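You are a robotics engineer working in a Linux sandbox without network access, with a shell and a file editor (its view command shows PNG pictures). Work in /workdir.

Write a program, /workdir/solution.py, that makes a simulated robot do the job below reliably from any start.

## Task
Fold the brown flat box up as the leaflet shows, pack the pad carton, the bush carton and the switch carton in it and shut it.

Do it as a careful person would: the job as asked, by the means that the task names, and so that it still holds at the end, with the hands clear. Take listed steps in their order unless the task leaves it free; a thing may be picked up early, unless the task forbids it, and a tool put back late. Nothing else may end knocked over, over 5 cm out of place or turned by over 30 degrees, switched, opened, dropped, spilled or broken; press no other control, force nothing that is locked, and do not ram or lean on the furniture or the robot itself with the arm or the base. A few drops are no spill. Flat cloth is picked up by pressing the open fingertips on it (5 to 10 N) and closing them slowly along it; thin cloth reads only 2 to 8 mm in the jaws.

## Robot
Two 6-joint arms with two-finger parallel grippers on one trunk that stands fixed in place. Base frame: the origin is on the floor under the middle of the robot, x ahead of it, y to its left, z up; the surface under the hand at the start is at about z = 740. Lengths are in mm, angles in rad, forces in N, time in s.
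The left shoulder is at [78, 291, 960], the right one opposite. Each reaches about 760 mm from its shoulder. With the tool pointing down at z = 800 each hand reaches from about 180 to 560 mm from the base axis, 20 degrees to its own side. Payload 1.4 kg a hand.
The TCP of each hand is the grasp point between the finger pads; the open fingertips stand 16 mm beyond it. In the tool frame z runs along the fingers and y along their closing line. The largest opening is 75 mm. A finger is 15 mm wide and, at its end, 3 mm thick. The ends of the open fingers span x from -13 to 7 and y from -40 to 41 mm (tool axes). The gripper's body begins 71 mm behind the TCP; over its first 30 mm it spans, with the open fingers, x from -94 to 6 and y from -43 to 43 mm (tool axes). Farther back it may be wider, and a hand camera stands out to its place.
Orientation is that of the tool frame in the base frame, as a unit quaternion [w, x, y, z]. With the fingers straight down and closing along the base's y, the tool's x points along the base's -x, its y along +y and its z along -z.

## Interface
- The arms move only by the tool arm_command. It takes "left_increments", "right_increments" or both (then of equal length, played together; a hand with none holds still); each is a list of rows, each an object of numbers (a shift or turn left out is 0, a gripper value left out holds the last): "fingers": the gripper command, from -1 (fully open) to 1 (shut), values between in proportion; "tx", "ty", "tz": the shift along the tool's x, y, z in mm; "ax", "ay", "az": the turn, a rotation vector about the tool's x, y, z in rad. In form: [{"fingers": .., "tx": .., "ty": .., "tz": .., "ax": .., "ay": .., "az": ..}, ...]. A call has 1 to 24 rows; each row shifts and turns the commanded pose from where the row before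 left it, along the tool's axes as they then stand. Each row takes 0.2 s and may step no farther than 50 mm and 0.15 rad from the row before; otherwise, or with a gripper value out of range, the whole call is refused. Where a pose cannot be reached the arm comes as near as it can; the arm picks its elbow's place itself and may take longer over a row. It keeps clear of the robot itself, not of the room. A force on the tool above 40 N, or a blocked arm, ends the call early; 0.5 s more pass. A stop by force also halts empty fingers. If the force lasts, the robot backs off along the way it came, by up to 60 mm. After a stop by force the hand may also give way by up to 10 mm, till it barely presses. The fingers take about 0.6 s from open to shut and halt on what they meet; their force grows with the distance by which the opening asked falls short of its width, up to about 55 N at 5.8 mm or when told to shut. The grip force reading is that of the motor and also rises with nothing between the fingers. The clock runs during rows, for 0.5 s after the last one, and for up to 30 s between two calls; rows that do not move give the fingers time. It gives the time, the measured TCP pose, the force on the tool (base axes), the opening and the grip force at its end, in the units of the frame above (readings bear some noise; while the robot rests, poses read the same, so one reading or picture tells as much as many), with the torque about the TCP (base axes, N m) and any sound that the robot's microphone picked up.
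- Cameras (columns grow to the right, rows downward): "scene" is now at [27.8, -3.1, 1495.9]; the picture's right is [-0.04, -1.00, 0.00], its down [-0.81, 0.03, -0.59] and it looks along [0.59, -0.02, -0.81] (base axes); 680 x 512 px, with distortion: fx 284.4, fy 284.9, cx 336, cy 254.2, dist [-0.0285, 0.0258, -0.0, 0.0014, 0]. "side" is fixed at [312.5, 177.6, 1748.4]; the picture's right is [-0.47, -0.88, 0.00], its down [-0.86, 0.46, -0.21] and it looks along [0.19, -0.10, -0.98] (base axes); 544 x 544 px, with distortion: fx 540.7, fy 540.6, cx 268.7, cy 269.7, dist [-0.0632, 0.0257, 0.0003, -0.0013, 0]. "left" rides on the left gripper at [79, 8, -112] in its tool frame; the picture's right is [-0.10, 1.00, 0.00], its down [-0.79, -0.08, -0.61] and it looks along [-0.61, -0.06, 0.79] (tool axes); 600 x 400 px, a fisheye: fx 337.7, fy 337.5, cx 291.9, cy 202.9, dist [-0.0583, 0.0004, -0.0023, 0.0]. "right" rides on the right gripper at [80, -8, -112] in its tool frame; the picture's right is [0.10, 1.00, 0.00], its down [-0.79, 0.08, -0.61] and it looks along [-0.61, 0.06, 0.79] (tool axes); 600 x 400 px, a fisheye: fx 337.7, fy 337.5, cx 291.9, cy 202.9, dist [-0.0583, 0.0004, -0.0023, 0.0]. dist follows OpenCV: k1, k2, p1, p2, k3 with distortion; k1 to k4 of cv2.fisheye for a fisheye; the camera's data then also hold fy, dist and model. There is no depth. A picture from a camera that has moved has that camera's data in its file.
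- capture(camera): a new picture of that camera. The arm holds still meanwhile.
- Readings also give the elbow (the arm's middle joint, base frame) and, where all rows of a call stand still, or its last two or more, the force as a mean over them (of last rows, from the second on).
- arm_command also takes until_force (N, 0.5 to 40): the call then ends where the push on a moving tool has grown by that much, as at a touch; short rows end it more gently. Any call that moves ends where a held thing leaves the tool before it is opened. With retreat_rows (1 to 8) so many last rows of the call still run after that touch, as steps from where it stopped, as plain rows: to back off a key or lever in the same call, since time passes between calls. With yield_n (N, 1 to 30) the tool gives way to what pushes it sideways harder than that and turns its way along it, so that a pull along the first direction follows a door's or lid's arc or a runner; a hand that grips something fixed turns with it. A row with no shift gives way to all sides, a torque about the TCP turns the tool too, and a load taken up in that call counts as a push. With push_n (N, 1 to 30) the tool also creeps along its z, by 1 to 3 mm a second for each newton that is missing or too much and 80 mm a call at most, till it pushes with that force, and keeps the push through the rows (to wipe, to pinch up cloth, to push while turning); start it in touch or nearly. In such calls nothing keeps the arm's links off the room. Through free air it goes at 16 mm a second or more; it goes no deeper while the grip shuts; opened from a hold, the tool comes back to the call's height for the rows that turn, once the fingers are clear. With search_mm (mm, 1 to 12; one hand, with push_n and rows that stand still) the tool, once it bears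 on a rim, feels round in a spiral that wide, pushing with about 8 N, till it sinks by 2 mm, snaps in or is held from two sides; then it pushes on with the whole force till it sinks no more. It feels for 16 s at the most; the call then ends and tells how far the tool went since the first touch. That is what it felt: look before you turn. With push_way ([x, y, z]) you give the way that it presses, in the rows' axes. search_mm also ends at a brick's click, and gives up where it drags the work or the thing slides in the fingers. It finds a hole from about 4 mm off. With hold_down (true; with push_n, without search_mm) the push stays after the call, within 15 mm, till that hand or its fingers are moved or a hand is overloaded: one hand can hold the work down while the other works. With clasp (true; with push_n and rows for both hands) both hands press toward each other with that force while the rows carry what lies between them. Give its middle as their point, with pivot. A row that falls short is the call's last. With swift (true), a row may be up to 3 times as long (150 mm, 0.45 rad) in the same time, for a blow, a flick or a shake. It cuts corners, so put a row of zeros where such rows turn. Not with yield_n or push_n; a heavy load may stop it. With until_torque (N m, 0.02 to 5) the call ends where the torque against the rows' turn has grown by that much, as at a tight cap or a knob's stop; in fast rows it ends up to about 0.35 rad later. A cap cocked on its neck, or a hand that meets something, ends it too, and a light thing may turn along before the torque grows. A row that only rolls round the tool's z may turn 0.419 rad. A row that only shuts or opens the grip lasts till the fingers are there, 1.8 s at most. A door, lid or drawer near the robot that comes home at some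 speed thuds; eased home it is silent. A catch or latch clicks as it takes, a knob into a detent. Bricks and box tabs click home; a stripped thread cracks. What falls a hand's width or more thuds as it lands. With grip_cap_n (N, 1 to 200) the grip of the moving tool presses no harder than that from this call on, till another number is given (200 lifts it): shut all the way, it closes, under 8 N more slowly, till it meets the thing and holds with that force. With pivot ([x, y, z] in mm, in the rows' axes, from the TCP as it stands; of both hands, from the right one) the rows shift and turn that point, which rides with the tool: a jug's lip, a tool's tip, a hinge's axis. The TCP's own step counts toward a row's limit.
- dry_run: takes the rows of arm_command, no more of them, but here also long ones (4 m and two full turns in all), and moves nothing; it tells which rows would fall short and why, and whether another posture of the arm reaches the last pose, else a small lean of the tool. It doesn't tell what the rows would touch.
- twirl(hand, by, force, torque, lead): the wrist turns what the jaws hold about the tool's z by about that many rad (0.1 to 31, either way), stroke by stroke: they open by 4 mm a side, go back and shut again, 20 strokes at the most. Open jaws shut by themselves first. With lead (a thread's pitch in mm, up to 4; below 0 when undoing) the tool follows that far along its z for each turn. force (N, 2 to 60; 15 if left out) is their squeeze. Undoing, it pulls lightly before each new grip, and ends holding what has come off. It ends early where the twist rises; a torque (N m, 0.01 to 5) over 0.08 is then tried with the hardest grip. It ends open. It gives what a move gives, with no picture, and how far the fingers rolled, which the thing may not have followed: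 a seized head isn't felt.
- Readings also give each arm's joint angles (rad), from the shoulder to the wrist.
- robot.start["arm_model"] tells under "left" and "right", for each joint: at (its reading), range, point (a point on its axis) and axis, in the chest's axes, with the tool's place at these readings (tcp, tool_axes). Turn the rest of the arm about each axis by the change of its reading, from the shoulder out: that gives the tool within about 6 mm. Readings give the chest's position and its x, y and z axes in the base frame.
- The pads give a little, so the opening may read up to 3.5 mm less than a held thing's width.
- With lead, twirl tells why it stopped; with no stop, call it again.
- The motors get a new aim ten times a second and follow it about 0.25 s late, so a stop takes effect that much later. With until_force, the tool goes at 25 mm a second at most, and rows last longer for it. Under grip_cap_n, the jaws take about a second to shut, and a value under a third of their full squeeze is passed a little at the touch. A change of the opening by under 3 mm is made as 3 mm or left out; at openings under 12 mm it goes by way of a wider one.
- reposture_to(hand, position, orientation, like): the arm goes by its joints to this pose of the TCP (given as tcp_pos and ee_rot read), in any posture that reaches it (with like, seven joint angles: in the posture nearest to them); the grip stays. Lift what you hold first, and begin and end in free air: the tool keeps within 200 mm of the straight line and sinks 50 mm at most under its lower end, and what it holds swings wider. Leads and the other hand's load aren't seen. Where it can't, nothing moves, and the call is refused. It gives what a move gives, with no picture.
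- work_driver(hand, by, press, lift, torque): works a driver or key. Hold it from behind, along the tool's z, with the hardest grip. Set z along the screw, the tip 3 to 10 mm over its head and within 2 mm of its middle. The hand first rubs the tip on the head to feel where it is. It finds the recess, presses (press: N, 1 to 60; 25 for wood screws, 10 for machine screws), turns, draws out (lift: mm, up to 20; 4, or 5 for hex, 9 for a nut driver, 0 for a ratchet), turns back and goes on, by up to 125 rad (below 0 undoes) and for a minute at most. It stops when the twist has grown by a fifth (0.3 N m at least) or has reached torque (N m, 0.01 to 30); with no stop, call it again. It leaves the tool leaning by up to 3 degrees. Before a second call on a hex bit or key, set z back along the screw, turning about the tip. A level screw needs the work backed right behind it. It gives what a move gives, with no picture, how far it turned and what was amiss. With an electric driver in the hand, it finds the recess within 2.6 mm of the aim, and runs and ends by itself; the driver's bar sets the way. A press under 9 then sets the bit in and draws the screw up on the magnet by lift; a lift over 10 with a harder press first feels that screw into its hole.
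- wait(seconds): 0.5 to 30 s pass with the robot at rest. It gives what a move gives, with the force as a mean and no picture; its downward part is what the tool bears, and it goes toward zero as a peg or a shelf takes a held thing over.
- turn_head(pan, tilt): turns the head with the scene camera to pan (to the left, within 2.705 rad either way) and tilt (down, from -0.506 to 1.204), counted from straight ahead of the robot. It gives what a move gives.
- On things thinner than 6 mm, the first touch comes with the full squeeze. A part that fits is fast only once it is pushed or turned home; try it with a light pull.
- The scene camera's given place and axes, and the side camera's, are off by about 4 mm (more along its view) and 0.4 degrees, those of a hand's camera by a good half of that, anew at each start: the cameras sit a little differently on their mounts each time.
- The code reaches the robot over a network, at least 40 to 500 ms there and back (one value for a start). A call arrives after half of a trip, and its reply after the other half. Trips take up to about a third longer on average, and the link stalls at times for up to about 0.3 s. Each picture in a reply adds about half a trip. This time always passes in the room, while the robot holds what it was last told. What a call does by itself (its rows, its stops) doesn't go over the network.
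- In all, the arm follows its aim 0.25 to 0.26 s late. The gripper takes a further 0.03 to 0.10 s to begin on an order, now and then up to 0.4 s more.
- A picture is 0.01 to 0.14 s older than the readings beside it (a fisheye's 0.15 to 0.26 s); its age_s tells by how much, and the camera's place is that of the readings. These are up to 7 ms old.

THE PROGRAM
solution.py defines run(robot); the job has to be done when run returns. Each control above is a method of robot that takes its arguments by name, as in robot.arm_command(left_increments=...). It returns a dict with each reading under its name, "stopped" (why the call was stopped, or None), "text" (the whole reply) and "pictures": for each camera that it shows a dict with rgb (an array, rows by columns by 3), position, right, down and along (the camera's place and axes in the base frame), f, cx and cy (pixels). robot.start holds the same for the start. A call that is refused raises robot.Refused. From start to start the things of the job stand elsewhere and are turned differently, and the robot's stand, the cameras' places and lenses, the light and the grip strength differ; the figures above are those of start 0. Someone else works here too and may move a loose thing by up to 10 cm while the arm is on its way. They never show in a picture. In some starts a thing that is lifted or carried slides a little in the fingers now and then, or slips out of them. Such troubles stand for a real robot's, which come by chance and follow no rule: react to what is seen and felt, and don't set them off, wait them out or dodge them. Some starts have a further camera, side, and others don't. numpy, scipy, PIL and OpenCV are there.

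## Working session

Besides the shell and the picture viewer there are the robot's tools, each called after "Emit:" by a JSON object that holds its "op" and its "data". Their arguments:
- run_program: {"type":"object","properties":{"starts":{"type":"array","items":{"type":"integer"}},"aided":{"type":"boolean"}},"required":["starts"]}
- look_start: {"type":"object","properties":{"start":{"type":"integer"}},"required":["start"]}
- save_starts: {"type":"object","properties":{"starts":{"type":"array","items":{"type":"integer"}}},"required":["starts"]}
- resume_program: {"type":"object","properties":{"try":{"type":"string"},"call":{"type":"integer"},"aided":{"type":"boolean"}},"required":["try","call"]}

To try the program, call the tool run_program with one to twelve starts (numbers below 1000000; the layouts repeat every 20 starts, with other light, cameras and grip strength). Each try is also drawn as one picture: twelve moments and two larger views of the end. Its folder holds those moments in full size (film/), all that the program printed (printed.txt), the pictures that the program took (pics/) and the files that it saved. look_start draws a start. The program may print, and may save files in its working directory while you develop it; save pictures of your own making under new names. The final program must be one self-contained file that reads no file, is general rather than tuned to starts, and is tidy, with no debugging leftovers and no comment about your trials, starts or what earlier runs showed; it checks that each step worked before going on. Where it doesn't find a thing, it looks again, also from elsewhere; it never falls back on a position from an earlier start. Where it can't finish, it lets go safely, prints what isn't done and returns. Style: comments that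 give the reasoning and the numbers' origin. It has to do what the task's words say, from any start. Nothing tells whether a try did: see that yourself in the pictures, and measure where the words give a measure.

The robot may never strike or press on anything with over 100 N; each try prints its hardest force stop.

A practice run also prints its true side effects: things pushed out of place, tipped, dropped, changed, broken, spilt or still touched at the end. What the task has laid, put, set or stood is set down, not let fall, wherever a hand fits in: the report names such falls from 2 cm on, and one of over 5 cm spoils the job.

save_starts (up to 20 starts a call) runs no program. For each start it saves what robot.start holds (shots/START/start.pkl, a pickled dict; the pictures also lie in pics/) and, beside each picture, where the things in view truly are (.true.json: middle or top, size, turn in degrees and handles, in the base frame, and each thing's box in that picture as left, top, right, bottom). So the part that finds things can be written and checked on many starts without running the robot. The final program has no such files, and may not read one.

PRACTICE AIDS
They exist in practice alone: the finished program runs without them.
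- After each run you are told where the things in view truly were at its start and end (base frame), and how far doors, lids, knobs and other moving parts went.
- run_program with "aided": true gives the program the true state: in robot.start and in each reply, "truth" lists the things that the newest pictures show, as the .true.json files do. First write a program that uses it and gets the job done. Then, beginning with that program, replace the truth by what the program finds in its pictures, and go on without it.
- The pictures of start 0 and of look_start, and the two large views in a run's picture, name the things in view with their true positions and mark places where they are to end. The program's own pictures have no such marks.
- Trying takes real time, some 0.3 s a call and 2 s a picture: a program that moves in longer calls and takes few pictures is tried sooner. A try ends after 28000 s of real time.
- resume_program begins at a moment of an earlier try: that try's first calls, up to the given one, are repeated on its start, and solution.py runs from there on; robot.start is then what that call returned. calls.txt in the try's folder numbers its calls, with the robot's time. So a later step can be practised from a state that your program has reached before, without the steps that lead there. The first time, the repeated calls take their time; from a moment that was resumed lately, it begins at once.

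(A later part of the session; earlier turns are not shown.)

```bash
cd /workdir; cat src/g_cell.py src/h_moves.py
```

```text
# ---------------------------------------------------------------- the robot as a whole

PARKED = vec(300, 420, 950)  # the left hand's place out of the head's view of the box
WIDE = vec(180, 540, 1000)  # and out of its view of the whole bench


class Cell:
    """The robot's controls, with both arms and the belief kept up to date.

    The blank lies with its lid to the right or to the left. All moves are written for the right
    and mirrored for the left: front is the arm at the box's front wall, back the one at its lid.
    """

    def __init__(self, robot):
        self.robot, self.belief = robot, Belief()
        self.left, self.right = (Arm(robot.start, name, self.belief) for name in ("left", "right"))
        self.arms = (self.left, self.right)
        self.mirror, self.bench_edge, self.clicks = 1, None, 0

    @property
    def front(self):
        return self.arms[::self.mirror][0]

    @property
    def back(self):
        return self.arms[::self.mirror][1]

    def other(self, arm):
        return self.right if arm is self.left else self.left

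    def way(self, x, y, z=0.0):
        """A way in the box's axes, in the room."""
        return rot(UP * self.belief.mean[2]) @ vec(x, y, z)

    def at(self, x, y, z=0.0):
        """A point in the box's axes, in the room."""
        return vec(*self.belief.mean[:2], TABLE) + self.way(x, y, z)

    def place(self, x, y=0.0, turn=0.0):
        """A place for the box, mirrored. Unturned, it lies straight across the bench."""
        return vec(x, y * self.mirror, (90 + self.mirror * (90 + turn)) * DEG)

    def read(self, reply):
        for arm in self.arms:
            arm.read(reply)
        self.clicks += reply["text"].count("click")

    def restart(self):
        """Commands each hand to where it is. After a stop its command is only roughly known."""
        for arm in self.arms:
            arm.restart()
            x, y, z, w = Rotation.from_matrix(arm.command[1]).as_quat()
            with suppress(self.robot.Refused):
                self.read(self.robot.reposture_to(hand=arm.name, position=arm.command[0].tolist(),
                                                  orientation=[w, x, y, z], like=arm.readings))

    def move(self, paths, tries=6, **options):
        """Takes each arm along its steps, two arms step for step together."""
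        before = [dict(vars(arm)) for arm in paths]
        rows, ends = {arm: [] for arm in paths}, []
        try:
            for steps in zip(*paths.values()):
                for arm, step in zip(paths, steps):
                    rows[arm] += arm.plan(step)
                ends.append(max(map(len, rows.values())))
                for some in rows.values():
                    some += [{}] * (ends[-1] - len(some))
        except Trouble:
            for arm, state in zip(paths, before):
                vars(arm).update(state)
            raise
        for first in range(0, ends[-1], 24):
            chunk = {arm.name + "_increments": rows[arm][first:first + 24] for arm in paths}
            reply = self.robot.arm_command(**chunk, **options)
            self.read(reply)
            if not reply["stopped"] and "out of reach" not in reply["text"]:
                continue
            pressing = {arm: [arm.step] for arm in self.arms if arm not in paths and arm.force.any()}
            self.restart()
            # Card that slides between the fingers passes for a thing lost: press on and carry on.
            row = re.search(r"row (\d+).*held thing left", reply["stopped"] or "")
            if not row or not tries:
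                raise Trouble(reply["stopped"] or "out of reach")
            if pressing:
                self.move(pressing, tries - 1)
            done = np.searchsorted(ends, first + int(row[1]))
            return self.move({arm: steps[done:] for arm, steps in paths.items()}, tries - 1, **options)

    def go(self, arm, *steps, **options):
        self.move({arm: steps}, **options)

    def pause(self, seconds):
        self.read(self.robot.wait(seconds=seconds))

    def grip(self, arm, step, force, least):
        """Shuts the fingers at this step, and checks that at least so many mm lie between them."""
        self.go(arm, *[replace(step, opening=0)] * 4, grip_cap_n=force)
        if arm.opening < least:
            raise Trouble(f"the {arm.name} hand shut on nothing")

    def park(self, *arms, at=PARKED, opening=None):
        self.move({arm: [arm.above(at * (1, arm.side, 1), opening=opening)] for arm in arms or self.arms})

    def back_off(self):
        """Eases both hands where they are, lets go, draws them out along their fingers and parks."""
        for arm in self.arms:
            at, axes = arm.pose()
            here, opening = Step(at, axes, ZERO, speed=60), min(arm.opening + 20, 75)
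            out = arm.off(here, -60 * axes[:, 2], speed=100)
            self.go(arm, here, *[replace(here, opening=opening)] * 2, out,
                    arm.off(out, UP * max(0, PARKED[2] - out.at[2])))
        self.park()

    def picture(self, arm=None):
        """A picture from a hand or else the head, with the known errors of its camera put right."""
        camera = arm.name if arm else "scene"
        picture = Picture(self.robot.capture(camera=camera)["pictures"][camera])
        if arm:
            arm.see_fingers(picture)
            picture.block, picture.pivot = ARMS[arm.name], arm.reading[0]
            picture.errors = arm.errors(arm.joints, camera=True)
        else:
            picture.block, picture.pivot = HEAD, picture.position
            picture.errors = np.kron(np.eye(2), picture.axes)
        picture.correct(picture.errors @ self.belief.mean[picture.block])
        return picture

    def sees_box(self, arm=None):
        return self.belief.observe(self.picture(arm)) > 0

    def look(self, arm):
        """Checks the box's place from this hand, else from the head. It may have slid meanwhile."""
        picture = self.picture(arm)
        for shift, turn in ((3, 1), (12, 4)):
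            self.belief.shaken(shift, turn)
            if self.belief.observe(picture):
                return
        if not self.sees_box():
            raise Trouble("the box is not where it was")

    def survey(self):
        """Finds the box with the head, wherever it lies."""
        self.belief.shaken(4, 1)
        picture = self.picture()
        if not self.belief.observe(picture):
            place, share = find_box(picture, self.belief.mean[BOX][3:])
            if share < 0.5:
                raise Trouble("the box is not in view")
            self.belief.put(place)
            self.belief.observe(picture)
        return picture

    def sights(self, creases):
        """Pictures of these panels from the head and, slantwise from either side, from both hands."""
        self.park()
        pictures = [self.survey()]
        corners = np.vstack([corners for corners, (name, _) in zip(self.belief.shape().panels(), OUTLINES)
                             if name in creases])
        target = (corners.min(0) + corners.max(0)) / 2
        height = max(corners[:, 2].max() for corners in self.belief.shape().panels()) + 50
        for arm in self.arms:
            # From here the target lies 300 mm off, in the half of the picture that the hand leaves free.
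            at = arm.foot + arm.away(target) * max(np.linalg.norm((target - arm.foot)[:2]) - 90, 250)
            self.go(arm, arm.above(vec(*at[:2], max(target[2] + 150, height)), 24, opening=75))
            pictures.append(self.picture(arm))
            self.park(arm)
        return pictures

    def inspect(self, *groups):
        """Measures the angles of creases, group by group. Those of a group are searched together."""
        pictures = self.sights([crease for group in groups for crease in group])
        for group in groups:
            self.belief.scan(pictures, group)
        for picture in pictures[1:]:
            self.belief.observe(picture)


# ---------------------------------------------------------------- ways of working the card
#
# A crease bends like a spring up to 17 degrees and yields under a steady torque from there on.
# Let go, it keeps about 0.6 of what it was bent beyond those 17, and 5 to 8 degrees more if it was
# held for ten seconds. So a panel that is to stand square has to be folded almost flat.

YIELD_TORQUE = 100.0  # N mm, for a side or the front wall


def springback(top):
    """The angle at which a crease comes to rest after it was folded to top."""
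    return 0.585 * (top - 17)


class Crease:
    """One of the base's creases, seen from its end. Angles: 0 lies flat outward, 90 is upright."""

    def __init__(self, cell, x, y, out):
        self.cell, self.spot, self.outward = cell, (x, y, CARD / 2), out

    @property
    def hinge(self):
        return self.cell.at(*self.spot)

    def way(self, angle=0.0):
        return lean(self.cell.way(*self.outward), UP, angle)

    def plane(self, out, up):
        return self.way() * out + UP * up

    def at(self, radius, angle):
        """A point on the panel's outer face."""
        return self.hinge + radius * self.way(angle) - CARD / 2 * self.way(angle + 90)

    def polar(self, point):
        """The radius and the panel's angle at which its outer face touches a point."""
        out, up = (point - self.hinge) @ self.way(), (point - self.hinge)[2]
        radius = np.hypot(out, up)
        return radius, (np.arctan2(up, out) / DEG + 90) % 360 - 90 + CARD / 2 / radius / DEG

    def hand(self, slant, camera=-AHEAD, pitch=0.0):
        """Tool axes that close across the crease, the hand leaning outward by slant."""
        return hand_axes(self.way(270 - slant), camera - self.way() * (self.way() @ camera), pitch)

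    def fingertip(self, axes, opening, outer=True):
        """The inner edge of the outer or the inner finger's end, in the tool's axes."""
        return TIP + (0, np.sign(axes[:, 1] @ self.way()) * (1 if outer else -1) * opening / 2, 0)

    def pad_corner(self, axes, opening):
        """The lowest point of the outer finger's pad."""
        return self.fingertip(axes, opening) + (lowest_corner(axes, 0)[0] if abs(axes[2, 0]) > 0.05 else 1, 0, 1)


class Sweep:
    """Leads a fingertip round a crease.

    The arm gives by several mm a newton, so what the tip lags tells how much force was missing,
    and that is added for the next step.
    """

    def __init__(self, cell, arm, crease, axes, point, extra=0.0):
        self.cell, self.arm, self.crease, self.axes, self.point = cell, arm, crease, axes, point
        self.extra = vec(extra, 0)  # along the arc and along the crease
        self.along, self.aside = np.cross(UP, crease.way()), 0.0

    def step(self, at, force=None, speed=120, opening=None):
        return Step(at, self.axes, self.point, opening, force, speed)

    def reached(self):
        return self.crease.polar(self.arm.where(self.point))

    def keep_track(self):
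        """Stays at the place along the crease where the finger is, as sliding on would cost grip."""
        self.aside = (self.arm.where(self.point) - self.crease.hinge) @ self.along

    def to(self, angle, at, force, gain):
        ways, at = np.array([self.crease.way(angle + 90), self.along]), at + self.aside * self.along
        self.cell.go(self.arm, self.step(at, force + self.extra @ ways))
        lag = ways @ (at - self.arm.where(self.point))
        self.extra = self.extra + gain * lag / [self.arm.give(way, self.point) for way in ways]
        return lag[0]


class Hold:
    """A hand that hovers over the card, and then presses it onto the bench with its fingertips."""

    def __init__(self, cell, arm, spot, axes, opening):
        self.cell, self.arm, self.spot = cell, arm, spot
        self.pose = Step(ZERO, axes, lowest_corner(axes, 0) * (1, 0, 1), opening)
        cell.go(arm, arm.off(self.step(), -90 * axes[:, 2]), self.step(8))

    def step(self, height=0.0, **changes):
        return replace(self.pose, at=self.cell.at(*self.spot, CARD + height), **changes)

    def press(self, force, sideways=ZERO):
        self.cell.go(self.arm, self.step(speed=30), self.step(force=sideways - UP * force, speed=60))

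    def leave(self):
        self.cell.go(self.arm, self.step(speed=60), self.step(15, speed=60),
                     self.arm.off(self.step(), -90 * self.pose.axes[:, 2]))


def stance(cell, heading, pitch):
    """Axes of an upright hand whose camera is so many degrees round from straight ahead."""
    return hand_axes(-UP, rot(UP * cell.mirror * heading * DEG) @ AHEAD, pitch)


def lowest_corner(axes, opening):
    corners = np.array([(x, y * (opening / 2 + wall), 16)
                        for x in (-5, 7) for wall in (0, 2.5) for y in (1, -1)])
    return corners[(corners @ axes[2]).argmin()]


def touch_bench(cell, arm, step, opening):
    """Sets a fingertip on the bench, whose height is known, and so corrects the arm's own."""
    cell.go(arm, replace(step, at=step.at + UP * 4, speed=40),
            replace(step, at=step.at - UP * 2, force=-UP * 2, speed=20))
    corner, errors = lowest_corner(step.axes, opening), arm.errors(arm.joints)
    row = (errors[:3] - skew(arm.pose()[1] @ corner) @ errors[3:])[2:]
    height = arm.where(corner)[2] - TABLE + 0.05 * arm.felt[2]
    cell.belief.measure(ARMS[arm.name], row, row @ cell.belief.mean[ARMS[arm.name]] - height, 0.4)


def flick(cell, crease, axes, opening, width, push, angles, hold):
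    """Lifts a flat panel, which no finger gets under, by the friction of a pad on its cut edge.

    The fingertip slides along the bench against the edge, pushes toward the crease and takes the
    edge up through the angles. Gives the angle that the panel has sprung back to.
    """
    arm, out = cell.front, crease.way()
    corner, point = lowest_corner(axes, opening), crease.pad_corner(axes, opening)
    step = Sweep(cell, arm, crease, axes, point).step

    def edge(beyond=0.0, height=0.0):
        return crease.at(width + beyond, 0) + UP * ((point - corner) @ axes[2] + height)

    def lift(push, angles, rest):
        def force(angle):
            bend = YIELD_TORQUE * min(angle / 17, 1) / width
            return bend * crease.way(angle + 90) - push * crease.way(angle)

        sweep = Sweep(cell, arm, crease, axes, point, 1)
        cell.go(arm, step(edge(), -out * min(push, 5) - UP * 3, 20), step(edge(0, -2), -out * 4 - UP * 5, 20),
                step(edge(), -out * push - UP * 2, 20))
        sweep.keep_track()
        for angle in angles:
            for _ in range(3):
                lag = sweep.to(angle, crease.at(width, angle), force(angle), (0.8, 0.4))
                if sweep.reached()[0] < width - 9:  # off the edge, the finger springs in over the card
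                    cell.go(arm, step(arm.where(point) + UP * 40))
                    return False
                if lag < min(3 if angle == angles[-1] else 7, 0.4 * width * angle * DEG):
                    break
        # Let go at once, the edge would snap off the pad. So it is led back down as the push eases.
        half = (angles[-1] + rest) / 2
        cell.go(arm, step(crease.at(width, half), 0.7 * force(half), 200),
                step(crease.at(width, rest), -0.3 * push * crease.way(rest), 200),
                step(crease.at(width + 8, rest), speed=60))
        return True

    rest = springback(angles[-1]) - 1
    for _ in range(5):
        cell.go(arm, arm.off(step(edge(6), opening=opening), UP * 70), step(edge(6, 12)))
        cell.look(arm)
        touch_bench(cell, arm, step(edge(5)), opening)
        hold.press(17, out * max(push - 4, 0) / 2)
        # At first only the finger's corner bears on the cut face, and soon slides off it. But after
        # a nudge the crease's friction keeps the edge a millimetre up, where it lies on the pad.
        if lift(4, (2, 4.5), 3):
            cell.go(arm, step(edge(6, 3), speed=40), step(edge(5, -2), -UP * 2, 20))
            if lift(push, angles, rest):
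                return rest
    raise Trouble("the edge keeps slipping off the finger")


def roll_over(cell, arm, name, root, out, along, radius, top, seconds, pitches=(0,)):
    """Takes an ear or a wing between the fingers and folds it to top by rolling the hand.

    root is the point of the crease that the fingertips are level with, out the way from there into
    the flat panel and along the way on along the crease, toward the hand.
    """
    def frame():
        shift, axes = cell.belief.shape().frames[PANELS[name][0]]
        return shift + axes @ vec(*root, 0), axes @ vec(*out, 0), axes @ vec(*along, 0), axes[:, 2]

    def step(angle, opening, back=0.0, roll=None, speed=100):
        axes = hand_axes(-crease, side * lean(flat, inward, angle if roll is None else roll), pitch)
        return Step(centre + radius * lean(flat, inward, angle) + back * crease, axes, TIP, opening, None, speed)

    centre, flat, crease, inward = frame()
    start = cell.belief.angle(name)
    # The wrist may not roll all the way. It then starts part way round and the shutting jaws
    # bring the panel there.
    choices = []
    for side, pitch in itertools.product((1, -1), pitches):
        angles = list(itertools.takewhile(lambda angle: arm.margin(step(angle, 0).at, step(angle, 0).axes) > 0.14,
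                                          range(top, int(start) - 10, -8)))
        if angles:
            choices.append((max(angles[-1], start, 0) + abs(pitch) / 2, max(angles[-1], start), side, pitch))
    if not choices:
        raise Trouble(f"the {arm.name} hand cannot roll over {name}")
    _, first, side, pitch = min(choices)
    middle, opening = (start + first) / 2, min(75, 46 + 0.7 * (first - start))
    cell.go(arm, arm.off(step(middle, opening, roll=first), crease * 70))
    cell.look(arm)
    centre, flat, crease, inward = frame()
    cell.go(arm, step(middle, opening, roll=first, speed=80), step(first, 30, speed=40), *[step(first, 16)] * 2)
    cell.grip(arm, step(first, 0), 200, 1)
    cell.go(arm, *[step(angle, 0) for angle in np.linspace(first, top, 14)[1:]])
    cell.pause(seconds if start < 60 else 25)
    held, rest = arm.opening > 1, springback(top) + 2
    cell.go(arm, *[step(angle, 0) for angle in np.linspace(top, rest, 6)[1:]], *[step(rest, 30)] * 2,
            step(rest, 30, 30), arm.off(step(rest, 30), crease * 70))
    cell.belief.expect(name, 90, 5)
    cell.belief.shaken(5, 2)
    if not held:
        raise Trouble(f"{name} slipped out of the fingers")


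def drag_spots(cell, goal):
    """For each arm a spot on the flat ends of the blank that it can press all the way to the goal."""
    def fits(arm, spot):
        ends = [drag_step(arm, place, spot).at for place in (cell.belief.mean[:3], goal)]
        return all(at[0] > max(cell.bench_edge + 15, 250) and 240 < np.linalg.norm((at - arm.foot)[:2]) < 530
                   for at in ends)

    # Far apart, the two fingers turn the blank best.
    lines = {cell.front: (-155, -100, -40), cell.back: (275, 225, 170)}
    spots = {arm: next((spot[::-1] for spot in itertools.product(ys, (0, 40, -40, 70, -70))
                        if fits(arm, spot[::-1])), None) for arm, ys in lines.items()}
    return {arm: spot for arm, spot in spots.items() if spot}


def drag_step(arm, place, spot, shift=ZERO, **changes):
    at = vec(*place[:2], TABLE + CARD) + rot(UP * place[2]) @ vec(*spot, 0)
    tilt = np.clip((np.linalg.norm((at - arm.foot)[:2]) - 430) / 4.3, 0, 30)  # upright, it reaches 485 mm
    return Step(at + shift, arm.easy_axes(at, tilt, 30), **changes)


def drag(cell, goal):
    """Slides the blank under both hands' fingertips. Their pads grip it better than the bench does."""
    spots, press = drag_spots(cell, goal), -9 * UP
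    if not spots:
        raise Trouble("the blank is out of reach")

    def each(steps):
        cell.move({arm: steps(arm) for arm in spots})

    def step(arm, share, shift=ZERO, **changes):
        return drag_step(arm, start + change * share, spots[arm], shift, **changes)

    start, change = cell.belief.mean[:3].copy(), 0
    each(lambda arm: [step(arm, 0, UP * 100, opening=0, speed=FAST)])
    cell.look(next(iter(spots)))
    start = cell.belief.mean[:3].copy()
    change = np.r_[goal[:2] - start[:2], wrap(goal[2] - start[2])]
    each(lambda arm: [step(arm, 0, UP * 12), step(arm, 0, speed=30), step(arm, 0, force=press, speed=60)])
    landed = {arm: (arm.where() - step(arm, 0).at) * (1, 1, 0) for arm in spots}
    count = 1 + int(max(np.linalg.norm(step(arm, 1).at - step(arm, 0).at) for arm in spots) / 12)

    def pull(arm, share):
        """Too little for the bench's friction of 0.45, so that the blank never runs past its goal."""
        return 0.35 * 9 * unit(step(arm, share).at - step(arm, share - 1 / count).at + 1e-6)

    each(lambda arm: [step(arm, share, landed[arm], force=press + pull(arm, share), speed=70)
                      for share in np.arange(1, count + 1) / count])
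    pulls = {arm: pull(arm, 1) for arm in spots}
    for _ in range(4):
        short = {arm: (step(arm, 1, landed[arm]).at - arm.where()) * (1, 1, 0) for arm in spots}
        if max(map(np.linalg.norm, short.values())) < 4:
            break
        pulls = {arm: pulls[arm] + short[arm] / 8 for arm in spots}  # the arms give 8 mm a newton
        each(lambda arm: [step(arm, 1, landed[arm], force=press + pulls[arm], speed=20)])
    end = {arm: (arm.where() - step(arm, 1).at) * (1, 1, 0) for arm in spots}
    each(lambda arm: [step(arm, 1, end[arm], force=press), step(arm, 1, end[arm], speed=60),
                      step(arm, 1, end[arm] + UP * 15, speed=60), step(arm, 1, UP * 130)])
    cell.belief.mean[:3] = start + change
    cell.belief.shaken(10, 3)


def lies_at(cell, goal, shift, turn):
    place = cell.belief.mean[:3]
    return np.linalg.norm(place[:2] - goal[:2]) < shift and abs(wrap(place[2] - goal[2])) < turn * DEG


def bring(cell, goal):
    """Drags the blank till it lies within 10 mm and 3 degrees of the goal."""
    for _ in range(4):
        if lies_at(cell, goal, 10, 3):
            return
        drag(cell, goal)
        if not all([cell.sees_box(arm) for arm in cell.arms]):
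            cell.park()
            cell.survey()
    if not lies_at(cell, goal, 15, 5):
        raise Trouble("the blank does not follow the fingers")
```

```bash
cd /workdir; cat src/i_fold.py src/z_main.py
```

```text
# ---------------------------------------------------------------- folding the tray

# The least angles at which the creases have to rest. A side that leans out holds its ears up under
# the top, an ear that stands out jams the wall that is raised against it, and a wing lands on the
# side instead of going in behind it. The back wall and the flap only need a start.
LEAST = {"side": 84, "ear": 84, "front": 82, "back": 20, "wing": 82, "flap": 55}


def work_places(cell):
    """Where the flat blank lies for its far side, its near side, the ears and front, and the back.

    Both arms reach its middle at about 370. The far side has to stay clear of the leaflet, the
    near side's edge (152 from the middle) has to lie on the bench, and so has most of the base.
    """
    edge = cell.bench_edge
    return {"far": cell.place(max(335, edge + 75), 30), "near": cell.place(max(385, edge + 170), 30),
            "front": cell.place(368), "back": cell.place(385, 0, 15)}


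def overfold_side(cell, sweep, start, top):
    """Takes a side from start up and over to top, holds it there and lets it come back upright."""
    arm, crease = sweep.arm, sweep.crease
    depth = min(12, crease.at(51, start)[2] - TABLE - 1.5)

    def on_pad(angle):
        return crease.at(51, angle) + sweep.axes[:, 2] * np.interp(angle, (25, 70), (depth, 14))

    def push(angle):
        """The pad's friction lets its push on the edge point 25 degrees above level at the most."""
        rise = 25 - 0.4 * max(0, angle - 30)
        lever = np.interp(angle, (65, 80), (51, 45)) * np.sin((angle + rise) * DEG)
        return 0.9 * YIELD_TORQUE / lever * crease.way(180 - rise)

    cell.go(arm, sweep.step(on_pad(start) + crease.way() * 7, speed=60), sweep.step(on_pad(start), push(start), 40))
    for angle in (30, 48, 66, 84):
        if angle > start:
            sweep.to(angle, on_pad(angle), push(angle), (0.6, 0))
    radius = np.clip(sweep.reached()[0], 30, 38)

    def tip(angle, torque, turn=90):
        return crease.at(radius, angle), crease.way(angle + turn) * torque / radius

    for angle in (102, 120, 137):
        sweep.to(angle, *tip(angle, 0.95 * YIELD_TORQUE), (0.6, 0))
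    # From 136 degrees on the ears meet the flat walls and bend back, which takes ever more torque.
    for torque in range(220, 660, 70):
        angle = max(angle + 0.7, sweep.reached()[1] + 1)
        cell.go(arm, sweep.step(*tip(angle, torque, 100)))
        if sweep.reached()[1] > top:
            break
    cell.pause(12)
    cell.go(arm, sweep.step(*tip(angle, YIELD_TORQUE)),
            *[sweep.step(*tip(back, YIELD_TORQUE * max(0, back - 90) / 60), 100) for back in (135, 119, 103, 88, 72)],
            sweep.step(crease.at(35, 70) + crease.plane(5, 50)))


def fold_side(cell, which):
    """The back hand holds the base down in line with the push, and the front hand folds."""
    near, arm = which == "near", cell.front
    sx = cell.mirror if near else -cell.mirror
    name = ("side", sx)
    bring(cell, work_places(cell)[which])
    cell.park(arm)
    hold = Hold(cell, cell.back, (-40 * sx, 47), stance(cell, 95 if near else 110, 16), 50)
    crease = Crease(cell, 101.5 * sx, -28, (sx, 0))
    # Pitched, the hand's body stays on its own arm's side of the holding hand.
    axes, start = crease.hand(6, cell.way(0, -1), -30), cell.belief.angle(name)
    sweep = Sweep(cell, arm, crease, axes, crease.pad_corner(axes, 50), 0.5)
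    if start < 9:
        # On the near side, an upright hand gives least under the push and the lift together.
        spot, pitch = (15, 0) if near else (-25, -30)
        start = flick(cell, Crease(cell, 101.5 * sx, spot, (sx, 0)), crease.hand(6, cell.way(0, -1), pitch),
                      50, 50.9, 7, (10, 23, 38), hold)
        cell.go(arm, sweep.step(crease.at(60, start)))
    else:
        cell.go(arm, arm.off(sweep.step(crease.at(58, start), opening=50), UP * 70))
        cell.look(arm)
        hold.press(17, crease.way() * 2)
    overfold_side(cell, sweep, start, 148 if start < 60 else 152)
    hold.leave()
    cell.belief.expect(name, 87, 5)
    for sy in (1, -1):
        cell.belief.expect(("ear", sx, sy), -30, 15)
    cell.belief.shaken(5, 1)


def fold_ears(cell, sy):
    """Each arm folds the two ears at its own end, while the other holds the blank's other end."""
    arm = cell.back if sy > 0 else cell.front
    bring(cell, work_places(cell)["front"])
    cell.park(arm)
    hold = Hold(cell, cell.other(arm), (0, -160 if sy > 0 else 200), stance(cell, 180 + 80 * sy, 12), 70)
    hold.press(15)
    for sx in (cell.mirror, -cell.mirror):
        name = ("ear", sx, sy)
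        if cell.belief.angle(name) < LEAST["ear"]:
            roll_over(cell, arm, name, (131.5 * sx, 68 * sy), (0, sy), (sx, 0), 41, 166, 6, (0, -10, 10))
    hold.leave()


# The front wall is rolled over the ears by the two fingers as a fork. Each row gives the hand's
# slant, the opening, and the force outward and upward that the creases then need.
# First the inner fingertip (at so many mm out and up from the crease) bends the inner wall down:
BEND = [(0, 84, 20, 4, -2, 0), (-10, 84, 25, 44, -3, -1), (-20, 75, 30, 46, -3, -3), (-24, 63, 35, 44, -1, -5),
        (-23, 52, 35, 38, 0, -8)]
# Then the hand rights itself about the outer fingertip, which keeps the front wall upright:
PIVOT = [(37, 45, -3, -7), (30, 42, -3, -6), (23, 39, -4, -5), (12, 34, -5, -4), (0, 29, -6, -3)]
# Last it tips the wall inward by its top edge, so that the tabs clear the floor, and pinches:
PINCH = [(-8, 30, -5, -1), (-15, 32, -4, 0), (-15, 26, -4, 0), (-15, 21, -4, 0), (-15, 15, -4, 0),
         (-8, 12, -4, -2), (0, 9, -4, -4), (0, 13, -4, -5), (0, 16, -4, -5)]


def roll_front(cell, crease, start):
    def step(out, up, slant, opening, force_out=0.0, force_up=0.0, outer=False, depth=0.0):
        axes = crease.hand(slant)
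        return Step(crease.hinge + crease.plane(out, up), axes, crease.fingertip(axes, opening, outer) - UP * depth,
                    opening, crease.plane(force_out, force_up), 60 if outer else 100)

    def lift(angle, force=0.0, gap=0.0):
        """The flat strip's edge lies on the back of the shut fingers, 22 mm above their end."""
        cos, sin = np.cos(angle * DEG), np.sin(angle * DEG)
        return step(106 * cos + 0.5 + gap, 106 * sin - 20.7, 20, 4, -force * sin, force * cos)

    arm = cell.front
    cell.go(arm, step(112, 80, 10, 40), lift(start + 20, gap=30), lift(start, gap=10))
    cell.go(arm, lift(start), *[lift(*row) for row in ((35, 0.8), (50, 1.3), (65, 1.5), (80, 1.6)) if row[0] > start])
    # One call for each row, as the fingers need the time to follow.
    for row in BEND:
        cell.go(arm, step(*row))
    for row in PIVOT:
        cell.go(arm, step(CARD / 2, 23, *row, outer=True))
    for row in PINCH:
        cell.go(arm, step(CARD / 2, 52.5, *row, outer=True, depth=31))
    cell.go(arm, *[step(10, 21, 0, 30, outer=True)] * 2, step(10, 90, 0, 30, outer=True))


def fold_front(cell):
    arm, crease = cell.front, Crease(cell, 0, -71.5, (0, -1))
    bring(cell, work_places(cell)["front"])
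    hold = Hold(cell, cell.back, (0, 30), cell.back.easy_axes(cell.at(0, 30), 22, -62), 0)
    start = cell.belief.angle("front")
    if start < 14:
        # Front wall, top and inner wall rise as one strip, as the innermost crease takes most torque.
        start = flick(cell, crease, crease.hand(6), 40, 105.5, 4, (6, 14, 24, 32, 40, 48, 55), hold) - 3
    else:
        hold.press(16)
    cell.clicks = 0
    roll_front(cell, crease, start)
    hold.leave()
    for name in ("front", "top", "inner"):
        cell.belief.expect(name, 90, 3)
    cell.park(cell.back)
    if not cell.clicks:
        handle = Handle(cell)
        handle.press()
        handle.let_go()
    if not cell.clicks:
        raise Trouble("the tabs have not clicked home")


# ---------------------------------------------------------------- folding the lid

class Handle:
    """The front hand holds the box by its doubled front wall, to move it and to hold it down."""

    def __init__(self, cell):
        self.cell, self.arm = cell, cell.front
        cell.go(self.arm, self.arm.off(self.step(opening=40), UP * 80))
        cell.look(self.arm)
        cell.go(self.arm, self.step(speed=80))
        cell.grip(self.arm, self.step(), 25, 5)
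        self.pose = self.step()

    def step(self, **changes):
        """Toward the far side, the hand leaves the near side to its camera and clears the plate."""
        cell = self.cell
        return Step(cell.at(-55 * cell.mirror, -67.9, 24), hand_axes(-UP, cell.way(cell.mirror, 0)), **changes)

    def moved(self, turn, pivot, shift=ZERO, **changes):
        return Step(pivot + turn @ (self.pose.at - pivot) + shift, turn @ self.pose.axes, **changes)

    def press(self):
        self.cell.go(self.arm, replace(self.pose, speed=30), replace(self.pose, force=-UP * 8, speed=60))

    def carry(self, goal):
        belief, middle = self.cell.belief, self.cell.at(0, 0)
        end = self.moved(rot(UP * wrap(goal[2] - belief.mean[2])), middle, vec(*goal[:2], TABLE) - middle)
        self.cell.go(self.arm, replace(self.pose, speed=60), replace(self.pose, at=self.pose.at + UP * 8, speed=60),
                     replace(end, at=end.at + UP * 8, speed=100))
        self.pose, belief.mean[:3] = end, goal
        belief.shaken(4, 2)
        self.press()
        if self.arm.opening < 5:
            raise Trouble("the box slipped out of the fingers")

    def let_go(self):
        self.cell.go(self.arm, replace(self.pose, speed=60), *[replace(self.pose, opening=30)] * 2,
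                     self.arm.off(self.pose, UP * 70))
        self.cell.belief.shaken(2, 1)


class Lid(Crease):
    """The back wall, the lid and its flap as a chain. Their angles all count from the level."""

    def __init__(self, cell):
        super().__init__(cell, 0, 71.5, (0, 1))

    def angles(self):
        return np.cumsum([self.cell.belief.angle(name) for name in ("back", "lid", "flap")])

    def expect(self, *angles):
        for name, angle in zip(("back", "lid", "flap"), np.diff(np.r_[0, angles])):
            self.cell.belief.expect(name, angle, 6)

    def along(self, back, lid, length=133.0):
        return self.hinge + 51 * self.way(back) + length * self.way(lid)

    def by_flap(self, back, lid, flap, opening=0, pull=0.0, lift=0.0, out=18.0, shift=ZERO):
        """The back hand on the flap. It comes from 28 degrees nearer, as its wrist needs that."""
        near = self.cell.way(self.cell.mirror, 0)
        return Step(self.along(back, lid) + out * self.way(flap) + shift,
                    hand_axes(-lean(self.way(flap), near, 28), near), TIP, opening,
                    pull * self.way(lid) + lift * self.way(lid + 90), 100)

    def take_flap(self, *angles, shift=ZERO):
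        arm = self.cell.back
        self.cell.go(arm, replace(self.by_flap(*angles, 70, out=90, shift=shift), speed=FAST),
                     self.by_flap(*angles, 70, shift=shift), self.by_flap(*angles, 20, shift=shift))
        self.cell.grip(arm, self.by_flap(*angles, shift=shift), 200, 1)

    def leave_flap(self, *angles):
        arm = self.cell.back
        held = arm.opening > 1
        self.cell.go(arm, self.by_flap(*angles), *[self.by_flap(*angles, 35)] * 2, self.by_flap(*angles, 35, out=80))
        self.expect(*angles)
        self.cell.look(arm)
        self.cell.park(arm)
        if not held:
            raise Trouble("the flap slipped out of the fingers")


def raise_back(cell, handle):
    """Tips the box onto its front edge, which lifts the flap off the bench into the other hand."""
    handle.carry(work_places(cell)["back"])
    lid, arm, pivot = Lid(cell), cell.back, cell.at(0, -73)
    cell.sees_box()

    def tipped(angle):
        turn = rot(cell.way(1, 0) * angle * DEG)
        return handle.moved(turn, pivot, speed=100), pivot + turn @ (lid.hinge - pivot) - lid.hinge

    cell.go(cell.front, *[tipped(angle)[0] for angle in (0, 8, 16, 24, 32)])
    # Under their own weight the back wall and the lid sag by 4 and 2 degrees.
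    lid.take_flap(28, 26, 31, shift=tipped(32)[1])
    cell.move({cell.front: [tipped(angle)[0] for angle in (24, 16, 8, 0)],
               arm: [lid.by_flap(28, 30, 31, shift=tipped(angle)[1]) for angle in (24, 16, 8, 0)]})
    handle.press()
    cell.go(arm, *[lid.by_flap(back, back + 9, back + 3, pull=1.5, lift=0.8) for back in (35, 48, 60, 72, 82, 90)])
    cell.pause(3)
    # With the lid kept upright, pushing it down swings the back wall out and so folds the lid's crease.
    cell.go(arm, *[lid.by_flap(back, 100, 94, pull=pull, lift=1)
                   for back, pull in ((75, 0), (60, -1), (45, -2.5), (28, -4))])
    cell.pause(3)
    cell.go(arm, lid.by_flap(33, 88, 88, pull=-2))
    lid.leave_flap(39, 73, 73)


def fold_wings(cell, handle):
    """The box is turned so that the back hand reaches each wing along its crease."""
    for sx, place in ((cell.mirror, cell.place(388, 98, -21)), (-cell.mirror, cell.place(380, 100, -33))):
        name = ("wing", sx)
        if cell.belief.angle(name) < LEAST["wing"]:
            handle.carry(place)
            roll_over(cell, cell.back, name, (97 * sx, 224), (sx, 0), (0, 1), 31, 168, 10)
    cell.park(cell.back)


def fold_flap(cell, handle):
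    """The lid is lowered while the hand rolls the flap over, as the wrist cannot follow it otherwise."""
    handle.carry(cell.place(395, 0, 18))
    cell.sees_box()
    lid, arm = Lid(cell), cell.back
    start, top = lid.angles(), vec(20, 32, 160)
    rest = vec(start[0] - 5, start[1] - 18, start[1] - 18 + springback(top[2] - top[1]) + 2)
    lid.take_flap(*start)
    cell.go(arm, *[lid.by_flap(*start + (top - start) * share, lift=-1.2 * share) for share in np.arange(1, 9) / 8])
    cell.pause(5)
    cell.go(arm, *[lid.by_flap(*angles) for angles in np.linspace(top, rest, 5)[1:]])
    lid.leave_flap(*rest)


def fold_lid(cell):
    handle = Handle(cell)
    if cell.belief.angle("back") < LEAST["back"]:
        raise_back(cell, handle)
    fold_wings(cell, handle)
    if cell.belief.angle("flap") < LEAST["flap"]:
        fold_flap(cell, handle)
    handle.carry(packing_place(cell))
    handle.let_go()
    cell.park(cell.front)


def packing_place(cell):
    """Within both arms' reach with upright hands, and wholly on the bench."""
    return cell.place(max(368, cell.bench_edge + 110))


# ---------------------------------------------------------------- the job

# Places of the left hand, with tilt and roll, that all show the blank and spread over the joints'
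# working ranges, so that the arm's errors can be told apart.
SIGHTS = [(260, 130, 880, 0, 0), (330, 170, 830, 15, 80), (400, 40, 820, 20, -30), (300, -60, 830, 20, -90),
          (430, 110, 800, 0, 90), (300, 60, 790, 10, 30), (380, 200, 800, -10, 0)]


def find_blank(cell):
    cell.read(cell.robot.turn_head(pan=0, tilt=0.95))
    cell.restart()
    cell.park(at=WIDE, opening=75)
    cell.bench_edge = find_bench_edge(cell.survey())
    cell.mirror = 1 if np.cos(cell.belief.mean[2]) < 0 else -1


def calibrate(cell, arm):
    fits = 0
    for x, y, z, tilt, roll in SIGHTS:
        at = vec(x, y * arm.side + cell.belief.mean[1] / 2, z)
        cell.go(arm, arm.above(at, tilt, roll, 75))
        fits += cell.sees_box(arm)
    cell.park(arm)
    if fits < 4:
        raise Trouble(f"the {arm.name} hand does not see the blank")


def job(cell):
    """The steps in the leaflet's order: what, how, and the creases that show whether it worked."""
    yield "find the blank", lambda: find_blank(cell), []
    for arm in cell.arms:
        yield f"calibrate the {arm.name} arm", lambda: calibrate(cell, arm), []
    yield "make room", lambda: clear_bench(cell), []
    for which, sx in (("far", -cell.mirror), ("near", cell.mirror)):
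        creases = [[("side", sx)], [("ear", sx, 1)], [("ear", sx, -1)]]
        yield f"fold up the {which} side", lambda: fold_side(cell, which), creases
    for which, sy in (("front", -1), ("back", 1)):
        yield f"fold in the {which} ears", lambda: fold_ears(cell, sy), [[("ear", 1, sy)], [("ear", -1, sy)]]
    yield "roll the front wall over", lambda: fold_front(cell), [["front", "top"], ["top", "inner"]]
    creases = [["back", "lid"], ["flap"], [("wing", 1)], [("wing", -1)]]
    yield "fold the lid", lambda: fold_lid(cell), creases
    for name in CARTONS:
        yield f"pack the {name} carton", lambda: pack(cell, name), []
    yield "shut the lid", lambda: shut_lid(cell), [["back", "lid"]]


def shortfall(cell, what, creases):
    """What the measured angles leave to be done of a step, in words; empty if it is done."""
    angle = cell.belief.angle
    if what == "shut the lid":
        total = angle("back") + angle("lid")
        return "" if total > 173 and angle("back") > 80 else f"the lid stands {180 - total:.0f} degrees open"
    names = [group[0] for group in creases][:1 if "side" in what else None]
    short = [name for name in names if angle(name) < LEAST.get(name if isinstance(name, str) else name[0], 0)]
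    return ", ".join(f"{name} stands at {angle(name):.0f} degrees" for name in short)


def attempt(cell, what, work, creases):
    """Tries a step up to four times, each from what the pictures then show."""
    for _ in range(4):
        try:
            try:
                work()
                if not creases:
                    return True
            except (Trouble, cell.robot.Refused) as trouble:
                print(f"{what}: {trouble}")
                cell.back_off()
            if not creases:
                cell.survey()
                continue
            cell.inspect(*creases)
            missing = shortfall(cell, what, creases)
            if not missing:
                return True
            print(f"{what}: {missing}")
        except (Trouble, cell.robot.Refused) as trouble:
            print(f"{what}: {trouble}")
    return False


def run(robot):
    cell = Cell(robot)
    steps = job(cell)
    for what, work, doubts in steps:
        if not attempt(cell, what, work, doubts):
            attempt(cell, "let go", cell.back_off, [])
            print("Not done:", ", ".join([what] + [step[0] for step in steps]))
            return
    print("The box is folded, packed and shut.")
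```

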